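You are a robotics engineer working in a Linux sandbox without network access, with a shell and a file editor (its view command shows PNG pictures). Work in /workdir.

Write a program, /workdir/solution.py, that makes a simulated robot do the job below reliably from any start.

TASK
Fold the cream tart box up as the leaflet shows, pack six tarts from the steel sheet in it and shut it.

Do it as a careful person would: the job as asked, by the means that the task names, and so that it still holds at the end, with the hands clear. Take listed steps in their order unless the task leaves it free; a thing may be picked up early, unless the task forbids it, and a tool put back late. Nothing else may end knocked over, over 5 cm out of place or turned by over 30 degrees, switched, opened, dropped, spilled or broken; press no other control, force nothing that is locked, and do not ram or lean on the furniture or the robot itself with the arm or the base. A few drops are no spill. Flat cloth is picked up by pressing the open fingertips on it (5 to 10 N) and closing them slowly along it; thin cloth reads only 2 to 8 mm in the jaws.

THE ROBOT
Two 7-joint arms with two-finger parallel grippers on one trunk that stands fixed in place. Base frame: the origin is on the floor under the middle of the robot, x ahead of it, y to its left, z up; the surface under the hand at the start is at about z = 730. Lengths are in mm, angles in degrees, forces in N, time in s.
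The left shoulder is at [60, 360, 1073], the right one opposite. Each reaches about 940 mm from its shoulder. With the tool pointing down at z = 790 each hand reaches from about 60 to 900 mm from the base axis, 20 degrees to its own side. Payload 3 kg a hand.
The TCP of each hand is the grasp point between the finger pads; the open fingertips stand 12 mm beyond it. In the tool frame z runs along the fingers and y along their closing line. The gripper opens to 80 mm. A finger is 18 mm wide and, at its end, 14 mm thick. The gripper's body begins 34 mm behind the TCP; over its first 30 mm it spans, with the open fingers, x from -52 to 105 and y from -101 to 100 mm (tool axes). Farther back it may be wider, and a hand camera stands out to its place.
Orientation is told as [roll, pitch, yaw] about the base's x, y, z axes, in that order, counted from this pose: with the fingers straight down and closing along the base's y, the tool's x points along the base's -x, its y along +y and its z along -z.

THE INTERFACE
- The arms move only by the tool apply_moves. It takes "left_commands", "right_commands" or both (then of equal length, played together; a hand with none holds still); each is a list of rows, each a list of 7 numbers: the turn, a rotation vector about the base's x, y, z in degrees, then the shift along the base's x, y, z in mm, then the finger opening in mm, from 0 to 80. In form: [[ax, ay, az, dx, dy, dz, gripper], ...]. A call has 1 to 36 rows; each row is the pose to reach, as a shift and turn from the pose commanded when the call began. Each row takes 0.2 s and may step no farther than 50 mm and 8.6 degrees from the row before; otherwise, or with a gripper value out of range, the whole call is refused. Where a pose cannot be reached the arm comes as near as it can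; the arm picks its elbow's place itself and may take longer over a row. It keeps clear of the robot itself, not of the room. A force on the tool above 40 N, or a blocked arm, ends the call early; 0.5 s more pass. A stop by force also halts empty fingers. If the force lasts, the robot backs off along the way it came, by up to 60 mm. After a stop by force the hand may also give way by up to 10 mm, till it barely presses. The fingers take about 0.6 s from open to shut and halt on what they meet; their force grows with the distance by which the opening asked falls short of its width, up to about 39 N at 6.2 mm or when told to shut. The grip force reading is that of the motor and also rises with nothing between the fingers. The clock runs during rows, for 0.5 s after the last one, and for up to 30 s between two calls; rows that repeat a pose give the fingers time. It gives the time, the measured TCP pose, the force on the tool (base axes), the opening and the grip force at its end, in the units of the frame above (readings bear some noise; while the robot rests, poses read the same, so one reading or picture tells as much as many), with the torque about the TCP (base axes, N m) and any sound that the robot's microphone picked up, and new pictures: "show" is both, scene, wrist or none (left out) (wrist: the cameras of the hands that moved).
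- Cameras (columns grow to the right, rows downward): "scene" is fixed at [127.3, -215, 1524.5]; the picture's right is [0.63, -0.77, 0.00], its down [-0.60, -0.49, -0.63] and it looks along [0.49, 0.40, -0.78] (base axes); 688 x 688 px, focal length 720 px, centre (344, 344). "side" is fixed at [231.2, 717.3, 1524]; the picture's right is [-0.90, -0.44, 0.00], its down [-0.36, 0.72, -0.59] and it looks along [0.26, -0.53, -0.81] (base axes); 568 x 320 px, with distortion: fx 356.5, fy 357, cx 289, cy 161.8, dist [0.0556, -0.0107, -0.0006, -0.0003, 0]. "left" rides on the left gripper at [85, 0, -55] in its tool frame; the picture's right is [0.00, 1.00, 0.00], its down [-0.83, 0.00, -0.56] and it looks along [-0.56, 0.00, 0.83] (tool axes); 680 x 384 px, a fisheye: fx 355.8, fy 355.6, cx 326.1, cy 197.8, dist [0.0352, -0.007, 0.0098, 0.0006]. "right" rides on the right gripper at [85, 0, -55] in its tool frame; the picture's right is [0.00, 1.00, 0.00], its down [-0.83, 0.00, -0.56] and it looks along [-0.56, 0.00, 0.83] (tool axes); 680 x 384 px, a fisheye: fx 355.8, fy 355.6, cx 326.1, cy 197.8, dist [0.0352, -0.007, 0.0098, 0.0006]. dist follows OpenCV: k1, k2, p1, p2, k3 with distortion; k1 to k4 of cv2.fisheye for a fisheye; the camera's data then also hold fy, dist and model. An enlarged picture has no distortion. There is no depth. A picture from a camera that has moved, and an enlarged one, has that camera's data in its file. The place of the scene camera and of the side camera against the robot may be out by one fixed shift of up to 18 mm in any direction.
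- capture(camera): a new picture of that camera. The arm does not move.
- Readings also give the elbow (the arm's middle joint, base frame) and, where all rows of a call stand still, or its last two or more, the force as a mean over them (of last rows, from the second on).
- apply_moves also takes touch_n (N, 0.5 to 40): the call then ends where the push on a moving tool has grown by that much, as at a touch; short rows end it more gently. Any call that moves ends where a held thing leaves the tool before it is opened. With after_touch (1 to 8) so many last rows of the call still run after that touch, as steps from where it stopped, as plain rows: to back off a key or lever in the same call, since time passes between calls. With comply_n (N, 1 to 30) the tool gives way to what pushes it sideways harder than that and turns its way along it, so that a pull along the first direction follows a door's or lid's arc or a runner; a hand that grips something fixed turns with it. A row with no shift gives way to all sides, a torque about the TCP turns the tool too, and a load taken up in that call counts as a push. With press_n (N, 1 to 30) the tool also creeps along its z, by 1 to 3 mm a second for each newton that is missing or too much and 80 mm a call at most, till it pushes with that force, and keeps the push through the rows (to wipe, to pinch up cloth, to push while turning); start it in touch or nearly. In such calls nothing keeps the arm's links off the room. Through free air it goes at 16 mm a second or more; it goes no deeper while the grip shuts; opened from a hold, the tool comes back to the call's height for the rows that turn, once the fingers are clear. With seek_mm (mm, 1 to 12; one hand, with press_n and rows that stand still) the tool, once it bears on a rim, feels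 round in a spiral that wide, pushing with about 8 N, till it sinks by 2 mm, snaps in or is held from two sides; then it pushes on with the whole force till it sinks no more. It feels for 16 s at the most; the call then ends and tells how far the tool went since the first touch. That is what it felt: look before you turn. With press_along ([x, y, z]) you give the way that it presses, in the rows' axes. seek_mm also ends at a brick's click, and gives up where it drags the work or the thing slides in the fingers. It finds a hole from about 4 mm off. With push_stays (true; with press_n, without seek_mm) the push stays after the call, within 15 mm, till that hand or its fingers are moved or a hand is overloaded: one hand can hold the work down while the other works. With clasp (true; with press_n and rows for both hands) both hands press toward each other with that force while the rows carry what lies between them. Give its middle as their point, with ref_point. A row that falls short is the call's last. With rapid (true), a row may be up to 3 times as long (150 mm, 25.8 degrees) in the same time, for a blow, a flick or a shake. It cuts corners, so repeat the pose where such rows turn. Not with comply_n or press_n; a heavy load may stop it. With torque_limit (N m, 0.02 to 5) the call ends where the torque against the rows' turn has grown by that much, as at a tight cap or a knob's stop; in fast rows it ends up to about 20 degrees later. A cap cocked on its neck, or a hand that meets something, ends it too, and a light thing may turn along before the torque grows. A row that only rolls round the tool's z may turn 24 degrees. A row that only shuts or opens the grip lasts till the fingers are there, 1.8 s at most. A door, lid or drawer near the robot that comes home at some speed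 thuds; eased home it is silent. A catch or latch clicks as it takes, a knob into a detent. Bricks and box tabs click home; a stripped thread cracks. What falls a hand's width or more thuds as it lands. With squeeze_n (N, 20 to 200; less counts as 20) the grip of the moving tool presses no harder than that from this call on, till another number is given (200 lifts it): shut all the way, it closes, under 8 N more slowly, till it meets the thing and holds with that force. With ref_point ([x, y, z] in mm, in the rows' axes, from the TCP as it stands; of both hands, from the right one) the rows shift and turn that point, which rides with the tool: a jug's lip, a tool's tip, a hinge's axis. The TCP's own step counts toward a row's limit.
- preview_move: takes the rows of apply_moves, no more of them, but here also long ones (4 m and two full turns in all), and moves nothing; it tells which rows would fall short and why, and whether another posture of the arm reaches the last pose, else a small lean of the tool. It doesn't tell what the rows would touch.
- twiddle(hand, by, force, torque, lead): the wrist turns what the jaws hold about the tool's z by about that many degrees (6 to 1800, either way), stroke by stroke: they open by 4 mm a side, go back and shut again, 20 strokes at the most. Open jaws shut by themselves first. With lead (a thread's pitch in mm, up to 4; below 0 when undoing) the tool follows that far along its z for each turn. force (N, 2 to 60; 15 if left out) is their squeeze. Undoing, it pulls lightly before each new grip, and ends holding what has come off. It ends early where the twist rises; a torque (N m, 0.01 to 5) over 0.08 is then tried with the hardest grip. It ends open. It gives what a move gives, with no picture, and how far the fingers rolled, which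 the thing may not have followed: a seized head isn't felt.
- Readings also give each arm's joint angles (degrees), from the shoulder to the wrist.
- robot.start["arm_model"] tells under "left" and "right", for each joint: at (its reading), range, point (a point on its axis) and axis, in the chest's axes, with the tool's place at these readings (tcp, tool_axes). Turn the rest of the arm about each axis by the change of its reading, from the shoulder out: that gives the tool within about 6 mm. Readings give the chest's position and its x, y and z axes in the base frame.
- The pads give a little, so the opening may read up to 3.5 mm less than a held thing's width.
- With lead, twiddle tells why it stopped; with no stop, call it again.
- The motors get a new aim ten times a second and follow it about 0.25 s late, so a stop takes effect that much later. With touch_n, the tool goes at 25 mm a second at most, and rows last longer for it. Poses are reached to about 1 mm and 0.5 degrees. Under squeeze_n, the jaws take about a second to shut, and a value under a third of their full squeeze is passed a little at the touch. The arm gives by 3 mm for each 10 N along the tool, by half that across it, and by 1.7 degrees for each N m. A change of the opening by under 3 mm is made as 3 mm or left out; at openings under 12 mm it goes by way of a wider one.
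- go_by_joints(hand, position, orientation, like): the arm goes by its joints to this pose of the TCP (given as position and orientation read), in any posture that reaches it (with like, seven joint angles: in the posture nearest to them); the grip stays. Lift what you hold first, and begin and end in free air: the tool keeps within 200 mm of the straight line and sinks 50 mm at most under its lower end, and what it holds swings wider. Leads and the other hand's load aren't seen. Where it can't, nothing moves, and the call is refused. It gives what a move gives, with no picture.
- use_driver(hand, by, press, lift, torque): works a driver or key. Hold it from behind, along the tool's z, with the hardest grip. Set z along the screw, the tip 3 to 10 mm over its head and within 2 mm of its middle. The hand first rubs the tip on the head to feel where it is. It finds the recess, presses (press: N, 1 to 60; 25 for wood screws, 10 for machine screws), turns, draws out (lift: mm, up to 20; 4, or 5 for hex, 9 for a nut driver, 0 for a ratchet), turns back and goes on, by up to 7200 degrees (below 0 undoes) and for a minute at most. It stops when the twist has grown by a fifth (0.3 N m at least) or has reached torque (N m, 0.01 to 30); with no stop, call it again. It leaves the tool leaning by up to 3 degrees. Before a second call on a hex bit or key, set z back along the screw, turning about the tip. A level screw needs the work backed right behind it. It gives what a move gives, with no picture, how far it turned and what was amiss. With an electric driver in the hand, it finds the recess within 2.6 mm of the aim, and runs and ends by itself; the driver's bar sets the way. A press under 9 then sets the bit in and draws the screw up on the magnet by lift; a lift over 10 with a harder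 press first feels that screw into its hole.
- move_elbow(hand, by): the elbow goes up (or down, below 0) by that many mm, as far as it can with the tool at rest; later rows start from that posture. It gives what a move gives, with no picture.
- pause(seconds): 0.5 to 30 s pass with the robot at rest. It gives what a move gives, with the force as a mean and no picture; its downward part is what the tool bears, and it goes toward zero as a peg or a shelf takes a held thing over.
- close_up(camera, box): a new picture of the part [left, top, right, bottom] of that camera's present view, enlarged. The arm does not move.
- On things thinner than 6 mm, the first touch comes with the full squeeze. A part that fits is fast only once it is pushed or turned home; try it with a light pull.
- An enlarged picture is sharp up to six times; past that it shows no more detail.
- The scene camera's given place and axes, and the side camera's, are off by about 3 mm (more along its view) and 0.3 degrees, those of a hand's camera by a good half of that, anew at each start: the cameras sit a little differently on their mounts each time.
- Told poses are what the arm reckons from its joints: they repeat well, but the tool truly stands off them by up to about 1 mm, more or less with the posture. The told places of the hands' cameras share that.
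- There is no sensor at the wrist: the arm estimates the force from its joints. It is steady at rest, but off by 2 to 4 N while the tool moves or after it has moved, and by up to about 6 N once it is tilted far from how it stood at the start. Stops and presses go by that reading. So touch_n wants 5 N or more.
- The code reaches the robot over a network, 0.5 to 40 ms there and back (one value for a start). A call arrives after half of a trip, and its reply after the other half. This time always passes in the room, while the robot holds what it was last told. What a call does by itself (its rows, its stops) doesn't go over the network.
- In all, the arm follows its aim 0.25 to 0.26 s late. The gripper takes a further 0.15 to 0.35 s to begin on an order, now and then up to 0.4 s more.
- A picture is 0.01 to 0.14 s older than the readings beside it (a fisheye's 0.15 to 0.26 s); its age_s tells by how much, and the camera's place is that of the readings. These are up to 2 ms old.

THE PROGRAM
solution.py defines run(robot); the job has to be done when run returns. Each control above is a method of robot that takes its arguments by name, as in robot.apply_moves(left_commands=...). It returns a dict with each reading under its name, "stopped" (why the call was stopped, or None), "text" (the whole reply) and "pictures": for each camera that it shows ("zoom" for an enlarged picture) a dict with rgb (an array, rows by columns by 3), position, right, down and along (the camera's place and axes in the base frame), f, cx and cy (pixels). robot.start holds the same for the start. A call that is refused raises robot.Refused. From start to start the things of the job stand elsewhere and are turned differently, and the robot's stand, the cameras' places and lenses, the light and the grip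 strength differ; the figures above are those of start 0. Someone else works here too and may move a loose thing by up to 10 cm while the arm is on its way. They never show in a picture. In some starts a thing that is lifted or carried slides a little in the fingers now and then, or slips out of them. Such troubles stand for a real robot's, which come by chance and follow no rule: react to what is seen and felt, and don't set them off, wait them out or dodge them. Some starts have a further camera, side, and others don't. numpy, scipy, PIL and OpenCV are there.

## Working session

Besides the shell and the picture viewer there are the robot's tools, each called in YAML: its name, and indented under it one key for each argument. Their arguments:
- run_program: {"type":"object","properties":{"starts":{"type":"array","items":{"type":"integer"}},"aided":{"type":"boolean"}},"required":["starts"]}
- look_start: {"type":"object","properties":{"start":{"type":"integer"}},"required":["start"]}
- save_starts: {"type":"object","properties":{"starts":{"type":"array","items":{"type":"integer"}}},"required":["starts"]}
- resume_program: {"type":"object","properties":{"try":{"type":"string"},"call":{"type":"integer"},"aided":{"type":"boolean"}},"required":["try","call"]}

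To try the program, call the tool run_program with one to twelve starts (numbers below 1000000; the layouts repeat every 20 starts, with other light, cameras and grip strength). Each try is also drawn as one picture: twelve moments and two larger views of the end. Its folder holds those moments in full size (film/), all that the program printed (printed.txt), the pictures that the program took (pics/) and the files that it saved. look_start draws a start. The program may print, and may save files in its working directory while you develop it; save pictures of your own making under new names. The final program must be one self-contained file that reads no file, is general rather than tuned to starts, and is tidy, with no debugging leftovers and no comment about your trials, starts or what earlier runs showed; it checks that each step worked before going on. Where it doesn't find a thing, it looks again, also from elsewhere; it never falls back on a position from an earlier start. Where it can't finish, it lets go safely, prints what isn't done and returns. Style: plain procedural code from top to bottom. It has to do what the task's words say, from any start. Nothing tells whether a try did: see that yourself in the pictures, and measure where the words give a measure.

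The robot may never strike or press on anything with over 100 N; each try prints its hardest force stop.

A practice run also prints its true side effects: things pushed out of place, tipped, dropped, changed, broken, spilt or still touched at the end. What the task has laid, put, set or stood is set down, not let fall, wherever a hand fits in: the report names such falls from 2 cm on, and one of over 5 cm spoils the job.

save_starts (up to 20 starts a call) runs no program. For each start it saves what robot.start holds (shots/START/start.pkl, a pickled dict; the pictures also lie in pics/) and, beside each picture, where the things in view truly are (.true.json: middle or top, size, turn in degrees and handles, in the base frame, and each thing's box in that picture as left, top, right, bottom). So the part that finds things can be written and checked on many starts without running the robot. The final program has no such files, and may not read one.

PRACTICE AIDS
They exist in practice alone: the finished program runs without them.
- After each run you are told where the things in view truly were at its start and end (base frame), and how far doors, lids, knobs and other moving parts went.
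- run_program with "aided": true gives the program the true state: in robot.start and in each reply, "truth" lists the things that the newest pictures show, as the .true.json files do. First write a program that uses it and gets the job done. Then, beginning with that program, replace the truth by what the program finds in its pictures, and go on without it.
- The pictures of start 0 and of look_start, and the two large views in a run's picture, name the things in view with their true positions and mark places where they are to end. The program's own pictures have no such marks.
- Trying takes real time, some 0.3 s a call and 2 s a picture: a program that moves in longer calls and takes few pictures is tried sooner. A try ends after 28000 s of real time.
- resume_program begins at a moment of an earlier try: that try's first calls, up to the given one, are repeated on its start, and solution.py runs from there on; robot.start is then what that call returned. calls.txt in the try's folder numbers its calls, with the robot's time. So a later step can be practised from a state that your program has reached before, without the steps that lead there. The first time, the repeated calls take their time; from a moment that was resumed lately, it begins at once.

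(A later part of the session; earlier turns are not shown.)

run_program:
  starts: [20,21,24,25,27,33]
  aided: true

```text
start 20: the program ran to its end; ended at 29 s after 14 calls; force stops 0; side effects: none; picture: runs/063_start20/film.png
truly, at the start (base frame, mm): cream tart box middle [540.0, 284.0, 731.0], turned -22.0 degrees; tart middle [479.0, 15.0, 744.0], turned 94.0 degrees; cream tart box inside top [540.0, 286.0, 733.0], turned -22.0 degrees; tart middle [557.0, -53.0, 744.0], turned 169.0 degrees; tart middle [484.0, -59.0, 744.0], turned 119.0 degrees; tart middle [630.0, -48.0, 744.0], turned -141.0 degrees; tart middle [624.0, 26.0, 744.0], turned -166.0 degrees; tart middle [552.0, 21.0, 744.0], turned 144.0 degrees; cream tart box back wall middle [577.0, 376.0, 731.0], turned to -0.0 degrees (shut 90.0, open 0.0); cream tart box lid middle [613.0, 463.0, 731.0], turned to 0.0 degrees (shut 90.0, open 0.0); cream tart box left back ear middle [472.0, 419.0, 731.0], turned to 0.0 degrees (shut 90.0, open 0.0); cream tart box left lid wing middle [518.0, 505.0, 731.0], turned to 0.0 degrees (shut 90.0, open 0.0); cream tart box right back ear middle [683.0, 332.0, 731.0], turned to 0.0 degrees (shut 90.0, open 0.0); cream tart box right lid wing middle [710.0, 426.0, 731.0], turned to 0.0 degrees (shut 90.0, open 0.0); basket middle [605.0, -275.0, 748.0], turned -90.0 degrees; cream tart box left side middle [434.0, 327.0, 731.0], turned to 0.0 degrees (shut 90.0, open 0.0)
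truly, at the end (base frame, mm): cream tart box middle [540.0, 284.0, 731.0], turned -22.0 degrees; tart middle [479.0, 15.0, 744.0], turned 94.0 degrees; cream tart box inside top [540.0, 286.0, 733.0], turned -22.0 degrees; tart middle [557.0, -53.0, 744.0], turned 169.0 degrees; tart middle [484.0, -59.0, 744.0], turned 119.0 degrees; tart middle [630.0, -48.0, 744.0], turned -141.0 degrees; tart middle [624.0, 26.0, 744.0], turned -166.0 degrees; tart middle [552.0, 21.0, 744.0], turned 144.0 degrees; cream tart box front wall middle [502.0, 192.0, 731.0], turned to -0.0 degrees (shut 90.0, open 0.0); cream tart box left lid wing middle [518.0, 505.0, 731.0], turned to 0.0 degrees (shut 90.0, open 0.0); cream tart box wall top middle [492.0, 168.0, 731.0], turned to -0.0 degrees (shut 90.0, open 0.0); cream tart box left back ear middle [472.0, 419.0, 731.0], turned to 0.0 degrees (shut 90.0, open 0.0); cream tart box inner wall middle [483.0, 145.0, 731.0], turned to 0.0 degrees (shut 90.0, open 0.0); cream tart box left side middle [434.0, 327.0, 731.0], turned to 0.0 degrees (shut 90.0, open 0.0); cream tart box left front ear middle [396.0, 233.0, 731.0], turned to -0.0 degrees (shut 90.0, open 0.0); cream tart box right side middle [645.0, 241.0, 731.0], turned to 0.0 degrees (shut 90.0, open 0.0)
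truly, parts that move: cream tart box back wall turns from 90 (shut) to 0 (open) degrees: -0 at the start, -0 to -0 on the way, -0 at the end; cream tart box lid turns from 90 (shut) to 0 (open) degrees: 0 at the start, 0 to 0 on the way, 0 at the end; cream tart box left back ear turns from 90 (shut) to 0 (open) degrees: 0 at the start, 0 to 0 on the way, 0 at the end; cream tart box left lid wing turns from 90 (shut) to 0 (open) degrees: 0 at the start, 0 to 0 on the way, 0 at the end; cream tart box right back ear turns from 90 (shut) to 0 (open) degrees: 0 at the start, 0 to 0 on the way, 0 at the end; cream tart box right lid wing turns from 90 (shut) to 0 (open) degrees: 0 at the start, 0 to 0 on the way, 0 at the end; cream tart box left side turns from 90 (shut) to 0 (open) degrees: 0 at the start, 0 to 0 on the way, 0 at the end; cream tart box left front ear turns from 90 (shut) to 0 (open) degrees: -0 at the start, -0 to -0 on the way, -0 at the end
left [540.0, 284.0, 731.0] -22.0 [[479.0, 15.0], [557.0, -53.0], [484.0, -59.0], [630.0, -48.0], [624.0, 26.0], [552.0, 21.0]] [  0. -19.  -8. 145.  -4.  54. -96.]
right [540.0, 284.0, 731.0] -22.0 [[479.0, 15.0], [557.0, -53.0], [484.0, -59.0], [630.0, -48.0], [624.0, 26.0], [552.0, 21.0]] [ 18. -11.   8. 137.   2.  54. -65.]
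left [540.0, 284.0, 731.0] -22.0 [[479.0, 15.0], [557.0, -53.0], [484.0, -59.0], [630.0, -48.0], [624.0, 26.0], [552.0, 21.0]] [ -9.  -8.  29. 133.   4.  54. 107.]
left [540.0, 284.0, 731.0] -22.0 [[479.0, 15.0], [557.0, -53.0], [484.0, -59.0], [630.0, -48.0], [624.0, 26.0], [552.0, 21.0]] [  -6.  -10.   -9.  136.   -2.   54. -102.]
right [540.0, 284.0, 731.0] -22.0 [[479.0, 15.0], [557.0, -53.0], [484.0, -59.0], [630.0, -48.0], [624.0, 26.0], [552.0, 21.0]] [ 35.  30.  18.  83. -10.  68. -36.]
right [540.0, 284.0, 731.0] -22.0 [[479.0, 15.0], [557.0, -53.0], [484.0, -59.0], [630.0, -48.0], [624.0, 26.0], [552.0, 21.0]] [ 87.  78. -97.  57.  84. 103. 119.]
time: 29.4
left_position: [450.1, 500.4, 1032.0]
left_orientation: [-0.1, -0.2, -90.2]
left_contact_force: [2.0, 0.6, -2.6]
left_ft_torque: [0.01, 0.27, -0.1]
left_finger_gap: 80.2
left_finger_force: 0.0
left_joint angles: [-11.2, -20.5, -8.4, 146.2, -3.4, 54.2, -107.4]
left_elbow: [24.1, 364.9, 1398.0]
right_position: [520.1, 237.8, 1031.5]
right_orientation: [-0.2, 0.0, -90.1]
right_contact_force: [0.4, -0.5, -1.4]
right_ft_torque: [0.2, -0.04, -0.15]
right_finger_gap: 80.2
right_finger_force: 0.1
right_joint angles: [87.2, 78.3, -97.3, 56.8, 84.0, 102.6, 119.1]
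right_elbow: [157.0, -56.9, 1148.0]
right hand out of reach, approached as far as the arm can: row 3 (row 3: joint 7 at its end (1 is at the shoulder); short by 12.0 mm and 0.0 degrees)
right joints allow a turn about the tool's z of: [0.0, -330.0]
chest position: [0.3, -0.0, 1072.7]
chest axes: [[1.0, 0.0001, -0.0001], [-0.0001, 1.0, 0.0], [0.0001, 0.0, 1.0]]

start 21: the program ran to its end; ended at 30 s after 14 calls; force stops 0; side effects: none; picture: runs/063_start21/film.png
truly, at the start (base frame, mm): cream tart box middle [488.0, 308.0, 731.0], turned 43.0 degrees; tart middle [587.0, 66.0, 744.0], turned -149.0 degrees; cream tart box inside top [487.0, 309.0, 733.0], turned 43.0 degrees; tart middle [451.0, 14.0, 744.0], turned 111.0 degrees; tart middle [477.0, -55.0, 744.0], turned 136.0 degrees; tart middle [545.0, -29.0, 744.0], turned -174.0 degrees; tart middle [519.0, 40.0, 744.0], turned 161.0 degrees; tart middle [613.0, -4.0, 744.0], turned -124.0 degrees; basket middle [505.0, -275.0, 748.0], turned -90.0 degrees; cream tart box right side middle [572.0, 385.0, 731.0], turned to 0.0 degrees (shut 90.0, open 0.0); cream tart box right back ear middle [505.0, 458.0, 731.0], turned to 0.0 degrees (shut 90.0, open 0.0); cream tart box back wall middle [421.0, 381.0, 731.0], turned to -0.0 degrees (shut 90.0, open 0.0); leaflet middle [765.0, 373.0, 863.0], turned -91.0 degrees; cream tart box right front ear middle [641.0, 310.0, 731.0], turned to -0.0 degrees (shut 90.0, open 0.0); cream tart box front wall middle [555.0, 235.0, 731.0], turned to -0.0 degrees (shut 90.0, open 0.0); cream tart box wall top middle [573.0, 216.0, 731.0], turned to -0.0 degrees (shut 90.0, open 0.0)
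truly, at the end (base frame, mm): cream tart box middle [488.0, 308.0, 731.0], turned 43.0 degrees; tart middle [587.0, 66.0, 744.0], turned -149.0 degrees; cream tart box inside top [487.0, 309.0, 733.0], turned 43.0 degrees; tart middle [451.0, 14.0, 744.0], turned 111.0 degrees; tart middle [477.0, -55.0, 744.0], turned 136.0 degrees; tart middle [545.0, -29.0, 744.0], turned -174.0 degrees; tart middle [519.0, 40.0, 744.0], turned 161.0 degrees; tart middle [613.0, -4.0, 744.0], turned -124.0 degrees; cream tart box right lid wing middle [432.0, 523.0, 731.0], turned to 0.0 degrees (shut 90.0, open 0.0); cream tart box left side middle [404.0, 231.0, 731.0], turned to 0.0 degrees (shut 90.0, open 0.0); cream tart box right back ear middle [505.0, 458.0, 731.0], turned to 0.0 degrees (shut 90.0, open 0.0); cream tart box left front ear middle [473.0, 156.0, 731.0], turned to -0.0 degrees (shut 90.0, open 0.0); cream tart box lid middle [357.0, 451.0, 731.0], turned to -0.0 degrees (shut 90.0, open 0.0); cream tart box front wall middle [555.0, 235.0, 731.0], turned to -0.0 degrees (shut 90.0, open 0.0); cream tart box left back ear middle [337.0, 304.0, 731.0], turned to 0.0 degrees (shut 90.0, open 0.0); cream tart box back wall middle [421.0, 381.0, 731.0], turned to -0.0 degrees (shut 90.0, open 0.0)
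truly, parts that move: cream tart box right side turns from 90 (shut) to 0 (open) degrees: 0 at the start, 0 to 0 on the way, 0 at the end; cream tart box right back ear turns from 90 (shut) to 0 (open) degrees: 0 at the start, 0 to 0 on the way, 0 at the end; cream tart box back wall turns from 90 (shut) to 0 (open) degrees: -0 at the start, -0 to -0 on the way, -0 at the end; cream tart box right front ear turns from 90 (shut) to 0 (open) degrees: -0 at the start, -0 to -0 on the way, -0 at the end; cream tart box front wall turns from 90 (shut) to 0 (open) degrees: -0 at the start, -0 to -0 on the way, -0 at the end; cream tart box wall top turns from 90 (shut) to 0 (open) degrees: -0 at the start, -0 to -0 on the way, -0 at the end; cream tart box right lid wing turns from 90 (shut) to 0 (open) degrees: 0 at the start, 0 to 0 on the way, 0 at the end; cream tart box lid turns from 90 (shut) to 0 (open) degrees: -0 at the start, -0 to -0 on the way, -0 at the end
left [488.0, 308.0, 731.0] 43.0 [[587.0, 66.0], [451.0, 14.0], [477.0, -55.0], [545.0, -29.0], [519.0, 40.0], [613.0, -4.0]] [  6. -19. -14. 144.  -6.  54. -94.]
right [488.0, 308.0, 731.0] 43.0 [[587.0, 66.0], [451.0, 14.0], [477.0, -55.0], [545.0, -29.0], [519.0, 40.0], [613.0, -4.0]] [ 18. -11.   8. 137.   2.  54. -65.]
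left [488.0, 308.0, 731.0] 43.0 [[587.0, 66.0], [451.0, 14.0], [477.0, -55.0], [545.0, -29.0], [519.0, 40.0], [613.0, -4.0]] [-10. -23.  31. 145.  14.  56. 101.]
left [488.0, 308.0, 731.0] 43.0 [[587.0, 66.0], [451.0, 14.0], [477.0, -55.0], [545.0, -29.0], [519.0, 40.0], [613.0, -4.0]] [  7. -24. -24. 148. -11.  55. -98.]
right [488.0, 308.0, 731.0] 43.0 [[587.0, 66.0], [451.0, 14.0], [477.0, -55.0], [545.0, -29.0], [519.0, 40.0], [613.0, -4.0]] [ 36.  24.  22.  93. -10.  65. -30.]
right [488.0, 308.0, 731.0] 43.0 [[587.0, 66.0], [451.0, 14.0], [477.0, -55.0], [545.0, -29.0], [519.0, 40.0], [613.0, -4.0]] [ 100.   82. -102.   70.   86.  105.  119.]
time: 29.6
left_position: [449.8, 500.3, 1032.1]
left_orientation: [0.0, -0.2, -89.9]
left_contact_force: [0.3, 1.4, -0.4]
left_mean force: [0.46, 1.29, -0.48]
left_ft_torque: [-0.05, -0.02, 0.02]
left_finger_gap: 80.0
left_finger_force: 0.1
left_joint angles: [6.5, -22.5, -25.6, 146.1, -11.4, 55.1, -100.7]
left_elbow: [12.2, 401.0, 1392.9]
right_position: [446.9, 250.2, 1031.8]
right_orientation: [-0.1, -0.3, -90.3]
right_contact_force: [0.2, 0.4, 0.3]
right_mean force: [-0.53, 0.65, 0.28]
right_ft_torque: [0.02, 0.08, 0.08]
right_finger_gap: 80.0
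right_finger_force: 0.0
right_joint angles: [100.2, 81.5, -102.5, 70.1, 85.9, 104.8, 118.9]
right_elbow: [85.0, -41.0, 1136.9]
right joints allow a turn about the tool's z of: [0.0, -330.0]
chest position: [-0.1, 0.2, 1073.1]
chest axes: [[1.0, 0.0, 0.0], [0.0, 1.0, 0.0], [0.0, 0.0, 1.0]]

start 24: the program ran to its end; ended at 33 s after 14 calls; force stops 0; side effects: none; picture: runs/063_start24/film.png
truly, at the start (base frame, mm): cream tart box middle [412.0, 183.0, 731.0], turned 9.0 degrees; tart middle [608.0, -202.0, 744.0], turned -103.0 degrees; cream tart box inside top [412.0, 185.0, 733.0], turned 9.0 degrees; tart middle [482.0, -97.0, 744.0], turned 22.0 degrees; tart middle [554.0, -113.0, 744.0], turned -28.0 degrees; tart middle [625.0, -130.0, 744.0], turned -78.0 degrees; tart middle [466.0, -169.0, 744.0], turned -3.0 degrees; tart middle [537.0, -185.0, 744.0], turned -53.0 degrees; cream tart box right front ear middle [540.0, 99.0, 731.0], turned to -0.0 degrees (shut 90.0, open 0.0); cream tart box right side middle [525.0, 200.0, 731.0], turned to 0.0 degrees (shut 90.0, open 0.0); cream tart box front wall middle [427.0, 85.0, 731.0], turned to -0.0 degrees (shut 90.0, open 0.0); cream tart box wall top middle [431.0, 59.0, 731.0], turned to -0.0 degrees (shut 90.0, open 0.0); cream tart box inner wall middle [435.0, 34.0, 731.0], turned to 0.0 degrees (shut 90.0, open 0.0); cream tart box right back ear middle [510.0, 298.0, 731.0], turned to 0.0 degrees (shut 90.0, open 0.0); leaflet middle [738.0, 290.0, 863.0], turned -89.0 degrees; steel sheet middle [545.0, -149.0, 734.0], turned 77.0 degrees
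truly, at the end (base frame, mm): cream tart box middle [412.0, 183.0, 731.0], turned 9.0 degrees; tart middle [608.0, -202.0, 744.0], turned -103.0 degrees; cream tart box inside top [412.0, 185.0, 733.0], turned 9.0 degrees; tart middle [482.0, -97.0, 744.0], turned 22.0 degrees; tart middle [554.0, -113.0, 744.0], turned -28.0 degrees; tart middle [625.0, -130.0, 744.0], turned -78.0 degrees; tart middle [466.0, -169.0, 744.0], turned -3.0 degrees; tart middle [537.0, -185.0, 744.0], turned -53.0 degrees; cream tart box back wall middle [398.0, 281.0, 731.0], turned to -0.0 degrees (shut 90.0, open 0.0); cream tart box lid flap middle [370.0, 463.0, 731.0], turned to 0.0 degrees (shut 90.0, open 0.0); cream tart box right lid wing middle [486.0, 393.0, 731.0], turned to 0.0 degrees (shut 90.0, open 0.0); cream tart box right back ear middle [510.0, 298.0, 731.0], turned to 0.0 degrees (shut 90.0, open 0.0); cream tart box left back ear middle [285.0, 264.0, 731.0], turned to 0.0 degrees (shut 90.0, open 0.0); cream tart box lid middle [384.0, 374.0, 731.0], turned to -0.0 degrees (shut 90.0, open 0.0); cream tart box right side middle [525.0, 200.0, 731.0], turned to 0.0 degrees (shut 90.0, open 0.0); cream tart box left side middle [299.0, 166.0, 731.0], turned to 0.0 degrees (shut 90.0, open 0.0)
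truly, parts that move: cream tart box right front ear turns from 90 (shut) to 0 (open) degrees: -0 at the start, -0 to -0 on the way, -0 at the end; cream tart box right side turns from 90 (shut) to 0 (open) degrees: 0 at the start, 0 to 0 on the way, 0 at the end; cream tart box front wall turns from 90 (shut) to 0 (open) degrees: -0 at the start, -0 to -0 on the way, -0 at the end; cream tart box wall top turns from 90 (shut) to 0 (open) degrees: -0 at the start, -0 to -0 on the way, -0 at the end; cream tart box inner wall turns from 90 (shut) to 0 (open) degrees: 0 at the start, 0 to 0 on the way, 0 at the end; cream tart box right back ear turns from 90 (shut) to 0 (open) degrees: 0 at the start, 0 to 0 on the way, 0 at the end; cream tart box right lid wing turns from 90 (shut) to 0 (open) degrees: 0 at the start, 0 to 0 on the way, 0 at the end; cream tart box lid turns from 90 (shut) to 0 (open) degrees: -0 at the start, -0 to -0 on the way, -0 at the end
left [412.0, 183.0, 731.0] 9.0 [[608.0, -202.0], [482.0, -97.0], [554.0, -113.0], [625.0, -130.0], [466.0, -169.0], [537.0, -185.0]] [ 11. -20. -19. 145.  -8.  54. -92.]
right [412.0, 183.0, 731.0] 9.0 [[608.0, -202.0], [482.0, -97.0], [554.0, -113.0], [625.0, -130.0], [466.0, -169.0], [537.0, -185.0]] [ 17. -11.  10. 137.   2.  54. -65.]
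left [412.0, 183.0, 731.0] 9.0 [[608.0, -202.0], [482.0, -97.0], [554.0, -113.0], [625.0, -130.0], [466.0, -169.0], [537.0, -185.0]] [ -2. -21.  38. 142.  16.  56. 116.]
left [412.0, 183.0, 731.0] 9.0 [[608.0, -202.0], [482.0, -97.0], [554.0, -113.0], [625.0, -130.0], [466.0, -169.0], [537.0, -185.0]] [ 17. -37. -22. 157. -16.  58. -83.]
right [412.0, 183.0, 731.0] 9.0 [[608.0, -202.0], [482.0, -97.0], [554.0, -113.0], [625.0, -130.0], [466.0, -169.0], [537.0, -185.0]] [ 28.   3.  24. 121.  -2.  56. -37.]
right [412.0, 183.0, 731.0] 9.0 [[608.0, -202.0], [482.0, -97.0], [554.0, -113.0], [625.0, -130.0], [466.0, -169.0], [537.0, -185.0]] [109.  77. -98.  79.  79. 100. 119.]
time: 32.8
left_position: [450.1, 500.6, 1032.0]
left_orientation: [0.0, -0.2, -89.9]
left_contact_force: [1.7, 0.3, -1.2]
left_mean force: [1.61, 0.56, -1.16]
left_ft_torque: [-0.06, 0.07, -0.05]
left_finger_gap: 80.0
left_finger_force: 0.0
left_joint angles: [15.4, -24.5, -34.2, 145.8, -16.1, 56.0, -97.0]
left_elbow: [5.6, 423.2, 1389.1]
right_position: [403.0, 249.7, 1031.1]
right_orientation: [0.0, 0.2, -90.0]
right_contact_force: [-1.5, -1.9, 0.5]
right_mean force: [-1.88, -0.87, 1.29]
right_ft_torque: [0.36, -0.1, 0.03]
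right_finger_gap: 80.0
right_finger_force: 0.0
right_joint angles: [109.4, 77.0, -97.9, 78.7, 78.8, 100.0, 118.8]
right_elbow: [36.1, -44.9, 1155.2]
right joints allow a turn about the tool's z of: [0.0, -330.0]
chest position: [0.1, 0.0, 1073.0]
chest axes: [[1.0, 0.0, 0.0], [0.0, 1.0, 0.0], [0.0, 0.0, 1.0]]

start 25: the program ran to its end; ended at 33 s after 14 calls; force stops 0; side effects: none; picture: runs/063_start25/film.png
truly, at the start (base frame, mm): cream tart box middle [411.0, 174.0, 731.0], turned -2.0 degrees; tart middle [553.0, -94.0, 744.0], turned -74.0 degrees; cream tart box inside top [412.0, 176.0, 733.0], turned -2.0 degrees; tart middle [409.0, -72.0, 744.0], turned 26.0 degrees; tart middle [397.0, -145.0, 744.0], turned 1.0 degrees; tart middle [470.0, -156.0, 744.0], turned -49.0 degrees; tart middle [481.0, -83.0, 744.0], turned -24.0 degrees; tart middle [542.0, -167.0, 744.0], turned -99.0 degrees; cream tart box right side middle [526.0, 171.0, 731.0], turned to 0.0 degrees (shut 90.0, open 0.0); cream tart box right back ear middle [528.0, 270.0, 731.0], turned to 0.0 degrees (shut 90.0, open 0.0); cream tart box right front ear middle [522.0, 69.0, 731.0], turned to -0.0 degrees (shut 90.0, open 0.0); leaflet middle [703.0, 292.0, 863.0], turned -96.0 degrees; cream tart box back wall middle [414.0, 274.0, 731.0], turned to -0.0 degrees (shut 90.0, open 0.0); cream tart box front wall middle [409.0, 75.0, 731.0], turned to -0.0 degrees (shut 90.0, open 0.0); cream tart box wall top middle [408.0, 49.0, 731.0], turned to -0.0 degrees (shut 90.0, open 0.0); basket middle [455.0, -375.0, 748.0], turned -90.0 degrees
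truly, at the end (base frame, mm): cream tart box middle [411.0, 174.0, 731.0], turned -2.0 degrees; tart middle [553.0, -94.0, 744.0], turned -74.0 degrees; cream tart box inside top [412.0, 176.0, 733.0], turned -2.0 degrees; tart middle [409.0, -72.0, 744.0], turned 26.0 degrees; tart middle [397.0, -145.0, 744.0], turned 1.0 degrees; tart middle [470.0, -156.0, 744.0], turned -49.0 degrees; tart middle [481.0, -83.0, 744.0], turned -24.0 degrees; tart middle [542.0, -167.0, 744.0], turned -99.0 degrees; cream tart box back wall middle [414.0, 274.0, 731.0], turned to -0.0 degrees (shut 90.0, open 0.0); cream tart box lid flap middle [420.0, 457.0, 731.0], turned to 0.0 degrees (shut 90.0, open 0.0); cream tart box left back ear middle [301.0, 276.0, 731.0], turned to 0.0 degrees (shut 90.0, open 0.0); cream tart box right back ear middle [528.0, 270.0, 731.0], turned to 0.0 degrees (shut 90.0, open 0.0); cream tart box lid middle [417.0, 368.0, 731.0], turned to 0.0 degrees (shut 90.0, open 0.0); cream tart box left side middle [297.0, 178.0, 731.0], turned to 0.0 degrees (shut 90.0, open 0.0); cream tart box right side middle [526.0, 171.0, 731.0], turned to 0.0 degrees (shut 90.0, open 0.0); cream tart box right lid wing middle [521.0, 367.0, 731.0], turned to 0.0 degrees (shut 90.0, open 0.0)
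truly, parts that move: cream tart box right side turns from 90 (shut) to 0 (open) degrees: 0 at the start, 0 to 0 on the way, 0 at the end; cream tart box right back ear turns from 90 (shut) to 0 (open) degrees: 0 at the start, 0 to 0 on the way, 0 at the end; cream tart box right front ear turns from 90 (shut) to 0 (open) degrees: -0 at the start, -0 to -0 on the way, -0 at the end; cream tart box back wall turns from 90 (shut) to 0 (open) degrees: -0 at the start, -0 to -0 on the way, -0 at the end; cream tart box front wall turns from 90 (shut) to 0 (open) degrees: -0 at the start, -0 to -0 on the way, -0 at the end; cream tart box wall top turns from 90 (shut) to 0 (open) degrees: -0 at the start, -0 to -0 on the way, -0 at the end; cream tart box right lid wing turns from 90 (shut) to 0 (open) degrees: 0 at the start, 0 to 0 on the way, 0 at the end; cream tart box lid flap turns from 90 (shut) to 0 (open) degrees: 0 at the start, 0 to 0 on the way, 0 at the end
left [411.0, 174.0, 731.0] -2.0 [[553.0, -94.0], [409.0, -72.0], [397.0, -145.0], [470.0, -156.0], [481.0, -83.0], [542.0, -167.0]] [ 12. -20. -20. 145.  -8.  54. -92.]
right [411.0, 174.0, 731.0] -2.0 [[553.0, -94.0], [409.0, -72.0], [397.0, -145.0], [470.0, -156.0], [481.0, -83.0], [542.0, -167.0]] [ 21. -11.   5. 137.   1.  54. -64.]
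left [411.0, 174.0, 731.0] -2.0 [[553.0, -94.0], [409.0, -72.0], [397.0, -145.0], [470.0, -156.0], [481.0, -83.0], [542.0, -167.0]] [ -0. -18.  37. 140.  13.  55. 118.]
left [411.0, 174.0, 731.0] -2.0 [[553.0, -94.0], [409.0, -72.0], [397.0, -145.0], [470.0, -156.0], [481.0, -83.0], [542.0, -167.0]] [ 18. -34. -21. 156. -14.  58. -82.]
right [411.0, 174.0, 731.0] -2.0 [[553.0, -94.0], [409.0, -72.0], [397.0, -145.0], [470.0, -156.0], [481.0, -83.0], [542.0, -167.0]] [ 31.   3.  19. 121.  -1.  56. -39.]
right [411.0, 174.0, 731.0] -2.0 [[553.0, -94.0], [409.0, -72.0], [397.0, -145.0], [470.0, -156.0], [481.0, -83.0], [542.0, -167.0]] [107.  77. -98.  77.  80. 100. 119.]
time: 32.6
left_position: [449.8, 500.0, 1031.8]
left_orientation: [-0.1, 0.0, -89.9]
left_contact_force: [-0.7, 1.6, -1.1]
left_mean force: [-0.64, 1.5, -0.94]
left_ft_torque: [-0.17, -0.02, 0.13]
left_finger_gap: 80.0
left_finger_force: 0.1
left_joint angles: [14.3, -24.2, -33.0, 145.9, -15.7, 55.8, -97.3]
left_elbow: [6.9, 419.9, 1390.1]
right_position: [413.5, 250.2, 1031.4]
right_orientation: [-0.1, 0.3, -90.0]
right_contact_force: [-3.1, -0.5, -0.2]
right_mean force: [-3.34, -0.25, -0.16]
right_ft_torque: [0.13, -0.28, -0.13]
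right_finger_gap: 80.0
right_finger_force: 0.0
right_joint angles: [107.4, 77.4, -98.1, 77.0, 79.6, 100.4, 118.7]
right_elbow: [46.2, -43.9, 1153.1]
right joints allow a turn about the tool's z of: [0.0, -330.0]
chest position: [-0.0, -0.3, 1073.0]
chest axes: [[1.0, 0.0, 0.0], [0.0, 1.0, 0.0], [0.0, 0.0, 1.0]]

start 27: the program ran to its end; ended at 32 s after 14 calls; force stops 0; side effects: none; picture: runs/063_start27/film.png
truly, at the start (base frame, mm): cream tart box middle [440.0, 117.0, 731.0], turned 17.0 degrees; tart middle [381.0, -207.0, 744.0], turned 127.0 degrees; cream tart box inside top [439.0, 118.0, 733.0], turned 17.0 degrees; tart middle [508.0, -105.0, 744.0], turned -158.0 degrees; tart middle [365.0, -134.0, 744.0], turned 102.0 degrees; tart middle [452.0, -192.0, 744.0], turned 177.0 degrees; tart middle [437.0, -119.0, 744.0], turned 152.0 degrees; tart middle [523.0, -177.0, 744.0], turned -133.0 degrees; steel sheet middle [444.0, -156.0, 734.0], turned -78.0 degrees; cream tart box right side middle [549.0, 149.0, 731.0], turned to 0.0 degrees (shut 90.0, open 0.0); cream tart box right front ear middle [578.0, 52.0, 731.0], turned to -0.0 degrees (shut 90.0, open 0.0); cream tart box right back ear middle [521.0, 244.0, 731.0], turned to 0.0 degrees (shut 90.0, open 0.0); cream tart box front wall middle [468.0, 21.0, 731.0], turned to -0.0 degrees (shut 90.0, open 0.0); cream tart box wall top middle [476.0, -3.0, 731.0], turned to -0.0 degrees (shut 90.0, open 0.0); cream tart box back wall middle [412.0, 212.0, 731.0], turned to -0.0 degrees (shut 90.0, open 0.0); basket middle [505.0, -425.0, 748.0], turned -90.0 degrees
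truly, at the end (base frame, mm): cream tart box middle [440.0, 117.0, 731.0], turned 17.0 degrees; tart middle [381.0, -207.0, 744.0], turned 127.0 degrees; cream tart box inside top [439.0, 118.0, 733.0], turned 17.0 degrees; tart middle [508.0, -105.0, 744.0], turned -158.0 degrees; tart middle [365.0, -134.0, 744.0], turned 102.0 degrees; tart middle [452.0, -192.0, 744.0], turned 177.0 degrees; tart middle [437.0, -119.0, 744.0], turned 152.0 degrees; tart middle [523.0, -177.0, 744.0], turned -133.0 degrees; cream tart box back wall middle [412.0, 212.0, 731.0], turned to -0.0 degrees (shut 90.0, open 0.0); cream tart box lid middle [385.0, 302.0, 731.0], turned to -0.0 degrees (shut 90.0, open 0.0); cream tart box right back ear middle [521.0, 244.0, 731.0], turned to 0.0 degrees (shut 90.0, open 0.0); cream tart box right lid wing middle [484.0, 334.0, 731.0], turned to 0.0 degrees (shut 90.0, open 0.0); cream tart box left back ear middle [303.0, 178.0, 731.0], turned to 0.0 degrees (shut 90.0, open 0.0); cream tart box left lid wing middle [284.0, 275.0, 731.0], turned to 0.0 degrees (shut 90.0, open 0.0); cream tart box lid flap middle [359.0, 388.0, 731.0], turned to 0.0 degrees (shut 90.0, open 0.0); cream tart box right side middle [549.0, 149.0, 731.0], turned to 0.0 degrees (shut 90.0, open 0.0)
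truly, parts that move: cream tart box right side turns from 90 (shut) to 0 (open) degrees: 0 at the start, 0 to 0 on the way, 0 at the end; cream tart box right front ear turns from 90 (shut) to 0 (open) degrees: -0 at the start, -0 to -0 on the way, -0 at the end; cream tart box right back ear turns from 90 (shut) to 0 (open) degrees: 0 at the start, 0 to 0 on the way, 0 at the end; cream tart box front wall turns from 90 (shut) to 0 (open) degrees: -0 at the start, -0 to -0 on the way, -0 at the end; cream tart box wall top turns from 90 (shut) to 0 (open) degrees: -0 at the start, -0 to -0 on the way, -0 at the end; cream tart box back wall turns from 90 (shut) to 0 (open) degrees: -0 at the start, -0 to -0 on the way, -0 at the end; cream tart box right lid wing turns from 90 (shut) to 0 (open) degrees: 0 at the start, 0 to 0 on the way, 0 at the end; cream tart box inner wall turns from 90 (shut) to 0 (open) degrees: 0 at the start, 0 to 0 on the way, 0 at the end
left [440.0, 117.0, 731.0] 17.0 [[381.0, -207.0], [508.0, -105.0], [365.0, -134.0], [452.0, -192.0], [437.0, -119.0], [523.0, -177.0]] [ 12. -20. -20. 145.  -8.  54. -92.]
right [440.0, 117.0, 731.0] 17.0 [[381.0, -207.0], [508.0, -105.0], [365.0, -134.0], [452.0, -192.0], [437.0, -119.0], [523.0, -177.0]] [ 24. -11.   2. 137.   1.  54. -64.]
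left [440.0, 117.0, 731.0] 17.0 [[381.0, -207.0], [508.0, -105.0], [365.0, -134.0], [452.0, -192.0], [437.0, -119.0], [523.0, -177.0]] [-28. -18.  68. 132.  20.  57. 118.]
left [440.0, 117.0, 731.0] 17.0 [[381.0, -207.0], [508.0, -105.0], [365.0, -134.0], [452.0, -192.0], [437.0, -119.0], [523.0, -177.0]] [  4. -30.   2. 154.   1.  56. -85.]
right [440.0, 117.0, 731.0] 17.0 [[381.0, -207.0], [508.0, -105.0], [365.0, -134.0], [452.0, -192.0], [437.0, -119.0], [523.0, -177.0]] [ 31.  -4.  14. 129.   1.  54. -46.]
right [440.0, 117.0, 731.0] 17.0 [[381.0, -207.0], [508.0, -105.0], [365.0, -134.0], [452.0, -192.0], [437.0, -119.0], [523.0, -177.0]] [-71. -67.  92.  80.  67.  92. 119.]
time: 32.0
left_position: [450.1, 500.1, 1031.8]
left_orientation: [0.1, -0.1, -90.1]
left_contact_force: [1.0, -3.0, -0.2]
left_mean force: [0.51, -2.9, -0.49]
left_ft_torque: [0.26, -0.07, 0.12]
left_finger_gap: 79.9
left_finger_force: 0.1
left_joint angles: [-5.3, -21.0, -14.2, 146.4, -6.0, 54.1, -105.1]
left_elbow: [19.9, 376.8, 1397.1]
right_position: [422.1, 234.4, 1031.9]
right_orientation: [-0.2, 0.1, -90.1]
right_contact_force: [0.2, 0.1, -2.8]
right_mean force: [-0.45, 0.49, -1.97]
right_ft_torque: [0.2, 0.06, -0.04]
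right_finger_gap: 79.9
right_finger_force: 0.1
right_joint angles: [-71.4, -66.6, 92.5, 80.2, 66.7, 91.8, 118.6]
right_elbow: [45.0, -57.0, 1195.1]
right joints allow a turn about the tool's z of: [0.0, -340.0]
chest position: [-0.1, 0.0, 1073.0]
chest axes: [[1.0, 0.0, 0.0], [0.0, 1.0, 0.0], [0.0, 0.0, 1.0]]

start 33: the program ran to its end; ended at 32 s after 14 calls; force stops 0; side effects: none; picture: runs/063_start33/film.png
truly, at the start (base frame, mm): cream tart box middle [538.0, 154.0, 731.0], turned 34.0 degrees; tart middle [364.0, -165.0, 744.0], turned 94.0 degrees; cream tart box inside top [537.0, 155.0, 733.0], turned 34.0 degrees; tart middle [432.0, -192.0, 744.0], turned 144.0 degrees; tart middle [391.0, -96.0, 744.0], turned 69.0 degrees; tart middle [500.0, -218.0, 744.0], turned -166.0 degrees; tart middle [527.0, -149.0, 744.0], turned 169.0 degrees; tart middle [459.0, -123.0, 744.0], turned 119.0 degrees; cream tart box right side middle [632.0, 218.0, 731.0], turned to 0.0 degrees (shut 90.0, open 0.0); basket middle [455.0, -425.0, 748.0], turned -90.0 degrees; cream tart box right back ear middle [576.0, 299.0, 731.0], turned to 0.0 degrees (shut 90.0, open 0.0); cream tart box right front ear middle [690.0, 134.0, 731.0], turned to -0.0 degrees (shut 90.0, open 0.0); steel sheet middle [446.0, -157.0, 734.0], turned -111.0 degrees; cream tart box back wall middle [482.0, 236.0, 731.0], turned to -0.0 degrees (shut 90.0, open 0.0); cream tart box front wall middle [594.0, 72.0, 731.0], turned to -0.0 degrees (shut 90.0, open 0.0); cream tart box wall top middle [609.0, 50.0, 731.0], turned to -0.0 degrees (shut 90.0, open 0.0)
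truly, at the end (base frame, mm): cream tart box middle [538.0, 154.0, 731.0], turned 34.0 degrees; tart middle [364.0, -165.0, 744.0], turned 94.0 degrees; cream tart box inside top [537.0, 155.0, 733.0], turned 34.0 degrees; tart middle [432.0, -192.0, 744.0], turned 144.0 degrees; tart middle [391.0, -96.0, 744.0], turned 69.0 degrees; tart middle [500.0, -218.0, 744.0], turned -166.0 degrees; tart middle [527.0, -149.0, 744.0], turned 169.0 degrees; tart middle [459.0, -123.0, 744.0], turned 119.0 degrees; cream tart box back wall middle [482.0, 236.0, 731.0], turned to -0.0 degrees (shut 90.0, open 0.0); cream tart box right back ear middle [576.0, 299.0, 731.0], turned to 0.0 degrees (shut 90.0, open 0.0); cream tart box lid middle [429.0, 313.0, 731.0], turned to 0.0 degrees (shut 90.0, open 0.0); cream tart box right side middle [632.0, 218.0, 731.0], turned to 0.0 degrees (shut 90.0, open 0.0); cream tart box right lid wing middle [513.0, 374.0, 731.0], turned to 0.0 degrees (shut 90.0, open 0.0); cream tart box left back ear middle [388.0, 171.0, 731.0], turned to 0.0 degrees (shut 90.0, open 0.0); cream tart box lid flap middle [378.0, 387.0, 731.0], turned to 0.0 degrees (shut 90.0, open 0.0); cream tart box left lid wing middle [341.0, 257.0, 731.0], turned to 0.0 degrees (shut 90.0, open 0.0)
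truly, parts that move: cream tart box right side turns from 90 (shut) to 0 (open) degrees: 0 at the start, 0 to 0 on the way, 0 at the end; cream tart box right back ear turns from 90 (shut) to 0 (open) degrees: 0 at the start, 0 to 0 on the way, 0 at the end; cream tart box right front ear turns from 90 (shut) to 0 (open) degrees: -0 at the start, -0 to -0 on the way, -0 at the end; cream tart box back wall turns from 90 (shut) to 0 (open) degrees: -0 at the start, -0 to -0 on the way, -0 at the end; cream tart box front wall turns from 90 (shut) to 0 (open) degrees: -0 at the start, -0 to -0 on the way, -0 at the end; cream tart box wall top turns from 90 (shut) to 0 (open) degrees: -0 at the start, -0 to -0 on the way, -0 at the end; cream tart box right lid wing turns from 90 (shut) to 0 (open) degrees: 0 at the start, 0 to 0 on the way, 0 at the end; cream tart box lid flap turns from 90 (shut) to 0 (open) degrees: 0 at the start, 0 to 0 on the way, 0 at the end
left [538.0, 154.0, 731.0] 34.0 [[364.0, -165.0], [432.0, -192.0], [391.0, -96.0], [500.0, -218.0], [527.0, -149.0], [459.0, -123.0]] [  4. -19. -12. 145.  -5.  54. -94.]
right [538.0, 154.0, 731.0] 34.0 [[364.0, -165.0], [432.0, -192.0], [391.0, -96.0], [500.0, -218.0], [527.0, -149.0], [459.0, -123.0]] [ 20. -11.   7. 137.   1.  54. -64.]
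left [538.0, 154.0, 731.0] 34.0 [[364.0, -165.0], [432.0, -192.0], [391.0, -96.0], [500.0, -218.0], [527.0, -149.0], [459.0, -123.0]] [-63. -43.  86. 120.  46.  72.  92.]
left [538.0, 154.0, 731.0] 34.0 [[364.0, -165.0], [432.0, -192.0], [391.0, -96.0], [500.0, -218.0], [527.0, -149.0], [459.0, -123.0]] [ -36.  -18.   36.  141.   13.   55. -100.]
right [538.0, 154.0, 731.0] 34.0 [[364.0, -165.0], [432.0, -192.0], [391.0, -96.0], [500.0, -218.0], [527.0, -149.0], [459.0, -123.0]] [ 27.  10.  15. 112.  -3.  58. -46.]
right [538.0, 154.0, 731.0] 34.0 [[364.0, -165.0], [432.0, -192.0], [391.0, -96.0], [500.0, -218.0], [527.0, -149.0], [459.0, -123.0]] [  90.   80. -100.   60.   86.  104.  118.]
time: 31.5
left_position: [449.1, 501.0, 1032.5]
left_orientation: [-0.3, -0.2, -89.9]
left_contact_force: [0.3, 0.3, 0.3]
left_ft_torque: [0.01, -0.12, -0.24]
left_finger_gap: 80.0
left_finger_force: 0.0
left_joint angles: [-43.2, -22.0, 22.7, 146.0, 10.1, 55.2, -117.8]
left_elbow: [47.1, 303.9, 1395.1]
right_position: [503.7, 241.7, 1031.7]
right_orientation: [0.0, 0.0, -89.9]
right_contact_force: [-0.1, 1.2, 1.0]
right_ft_torque: [-0.2, -0.05, 0.1]
right_finger_gap: 80.0
right_finger_force: 0.0
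right_joint angles: [90.2, 80.2, -100.5, 60.3, 86.5, 103.9, 118.5]
right_elbow: [140.0, -50.8, 1142.0]
right hand out of reach, approached as far as the arm can: row 6 (row 6: joint 7 at its end (1 is at the shoulder); short by 9.0 mm and 0.0 degrees)
right joints allow a turn about the tool's z of: [0.0, -330.0]
chest position: [0.3, 0.1, 1073.1]
chest axes: [[1.0, 0.0002, 0.0], [-0.0002, 1.0, 0.0], [0.0, 0.0, 1.0]]
```

```bash
cd /workdir; ls runs/063_start20 runs/063_start20/pics; python3 -c "
from PIL import Image
import glob
W=Image.new('RGB',(3*600,4*339))
for k,s in enumerate((21,33)):
  fs=[f for f in sorted(glob.glob(f'runs/063_start{s}/pics/*.png')) if not '000_' in f]
  for i,f in enumerate(fs[:6]): W.paste(Image.open(f).resize((600,339)),((i%3)*600,(i//3+2*k)*339))
W.save('pics/m.png')"
```

```text
runs/063_start20:
calls.txt
film
film.png
pics
printed.txt
snap0.json
snap1.json
snap2.json
snap3.json
snap4.json
snap5.json
solution.py

runs/063_start20/pics:
000_left.json
000_left.png
000_right.json
000_right.png
000_scene.json
000_scene.png
000_side.json
000_side.png
002_left.json
002_left.png
003_right.json
003_right.png
008_left.json
008_left.png
011_left.json
011_left.png
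014_right.json
014_right.png
018_right.json
018_right.png
```

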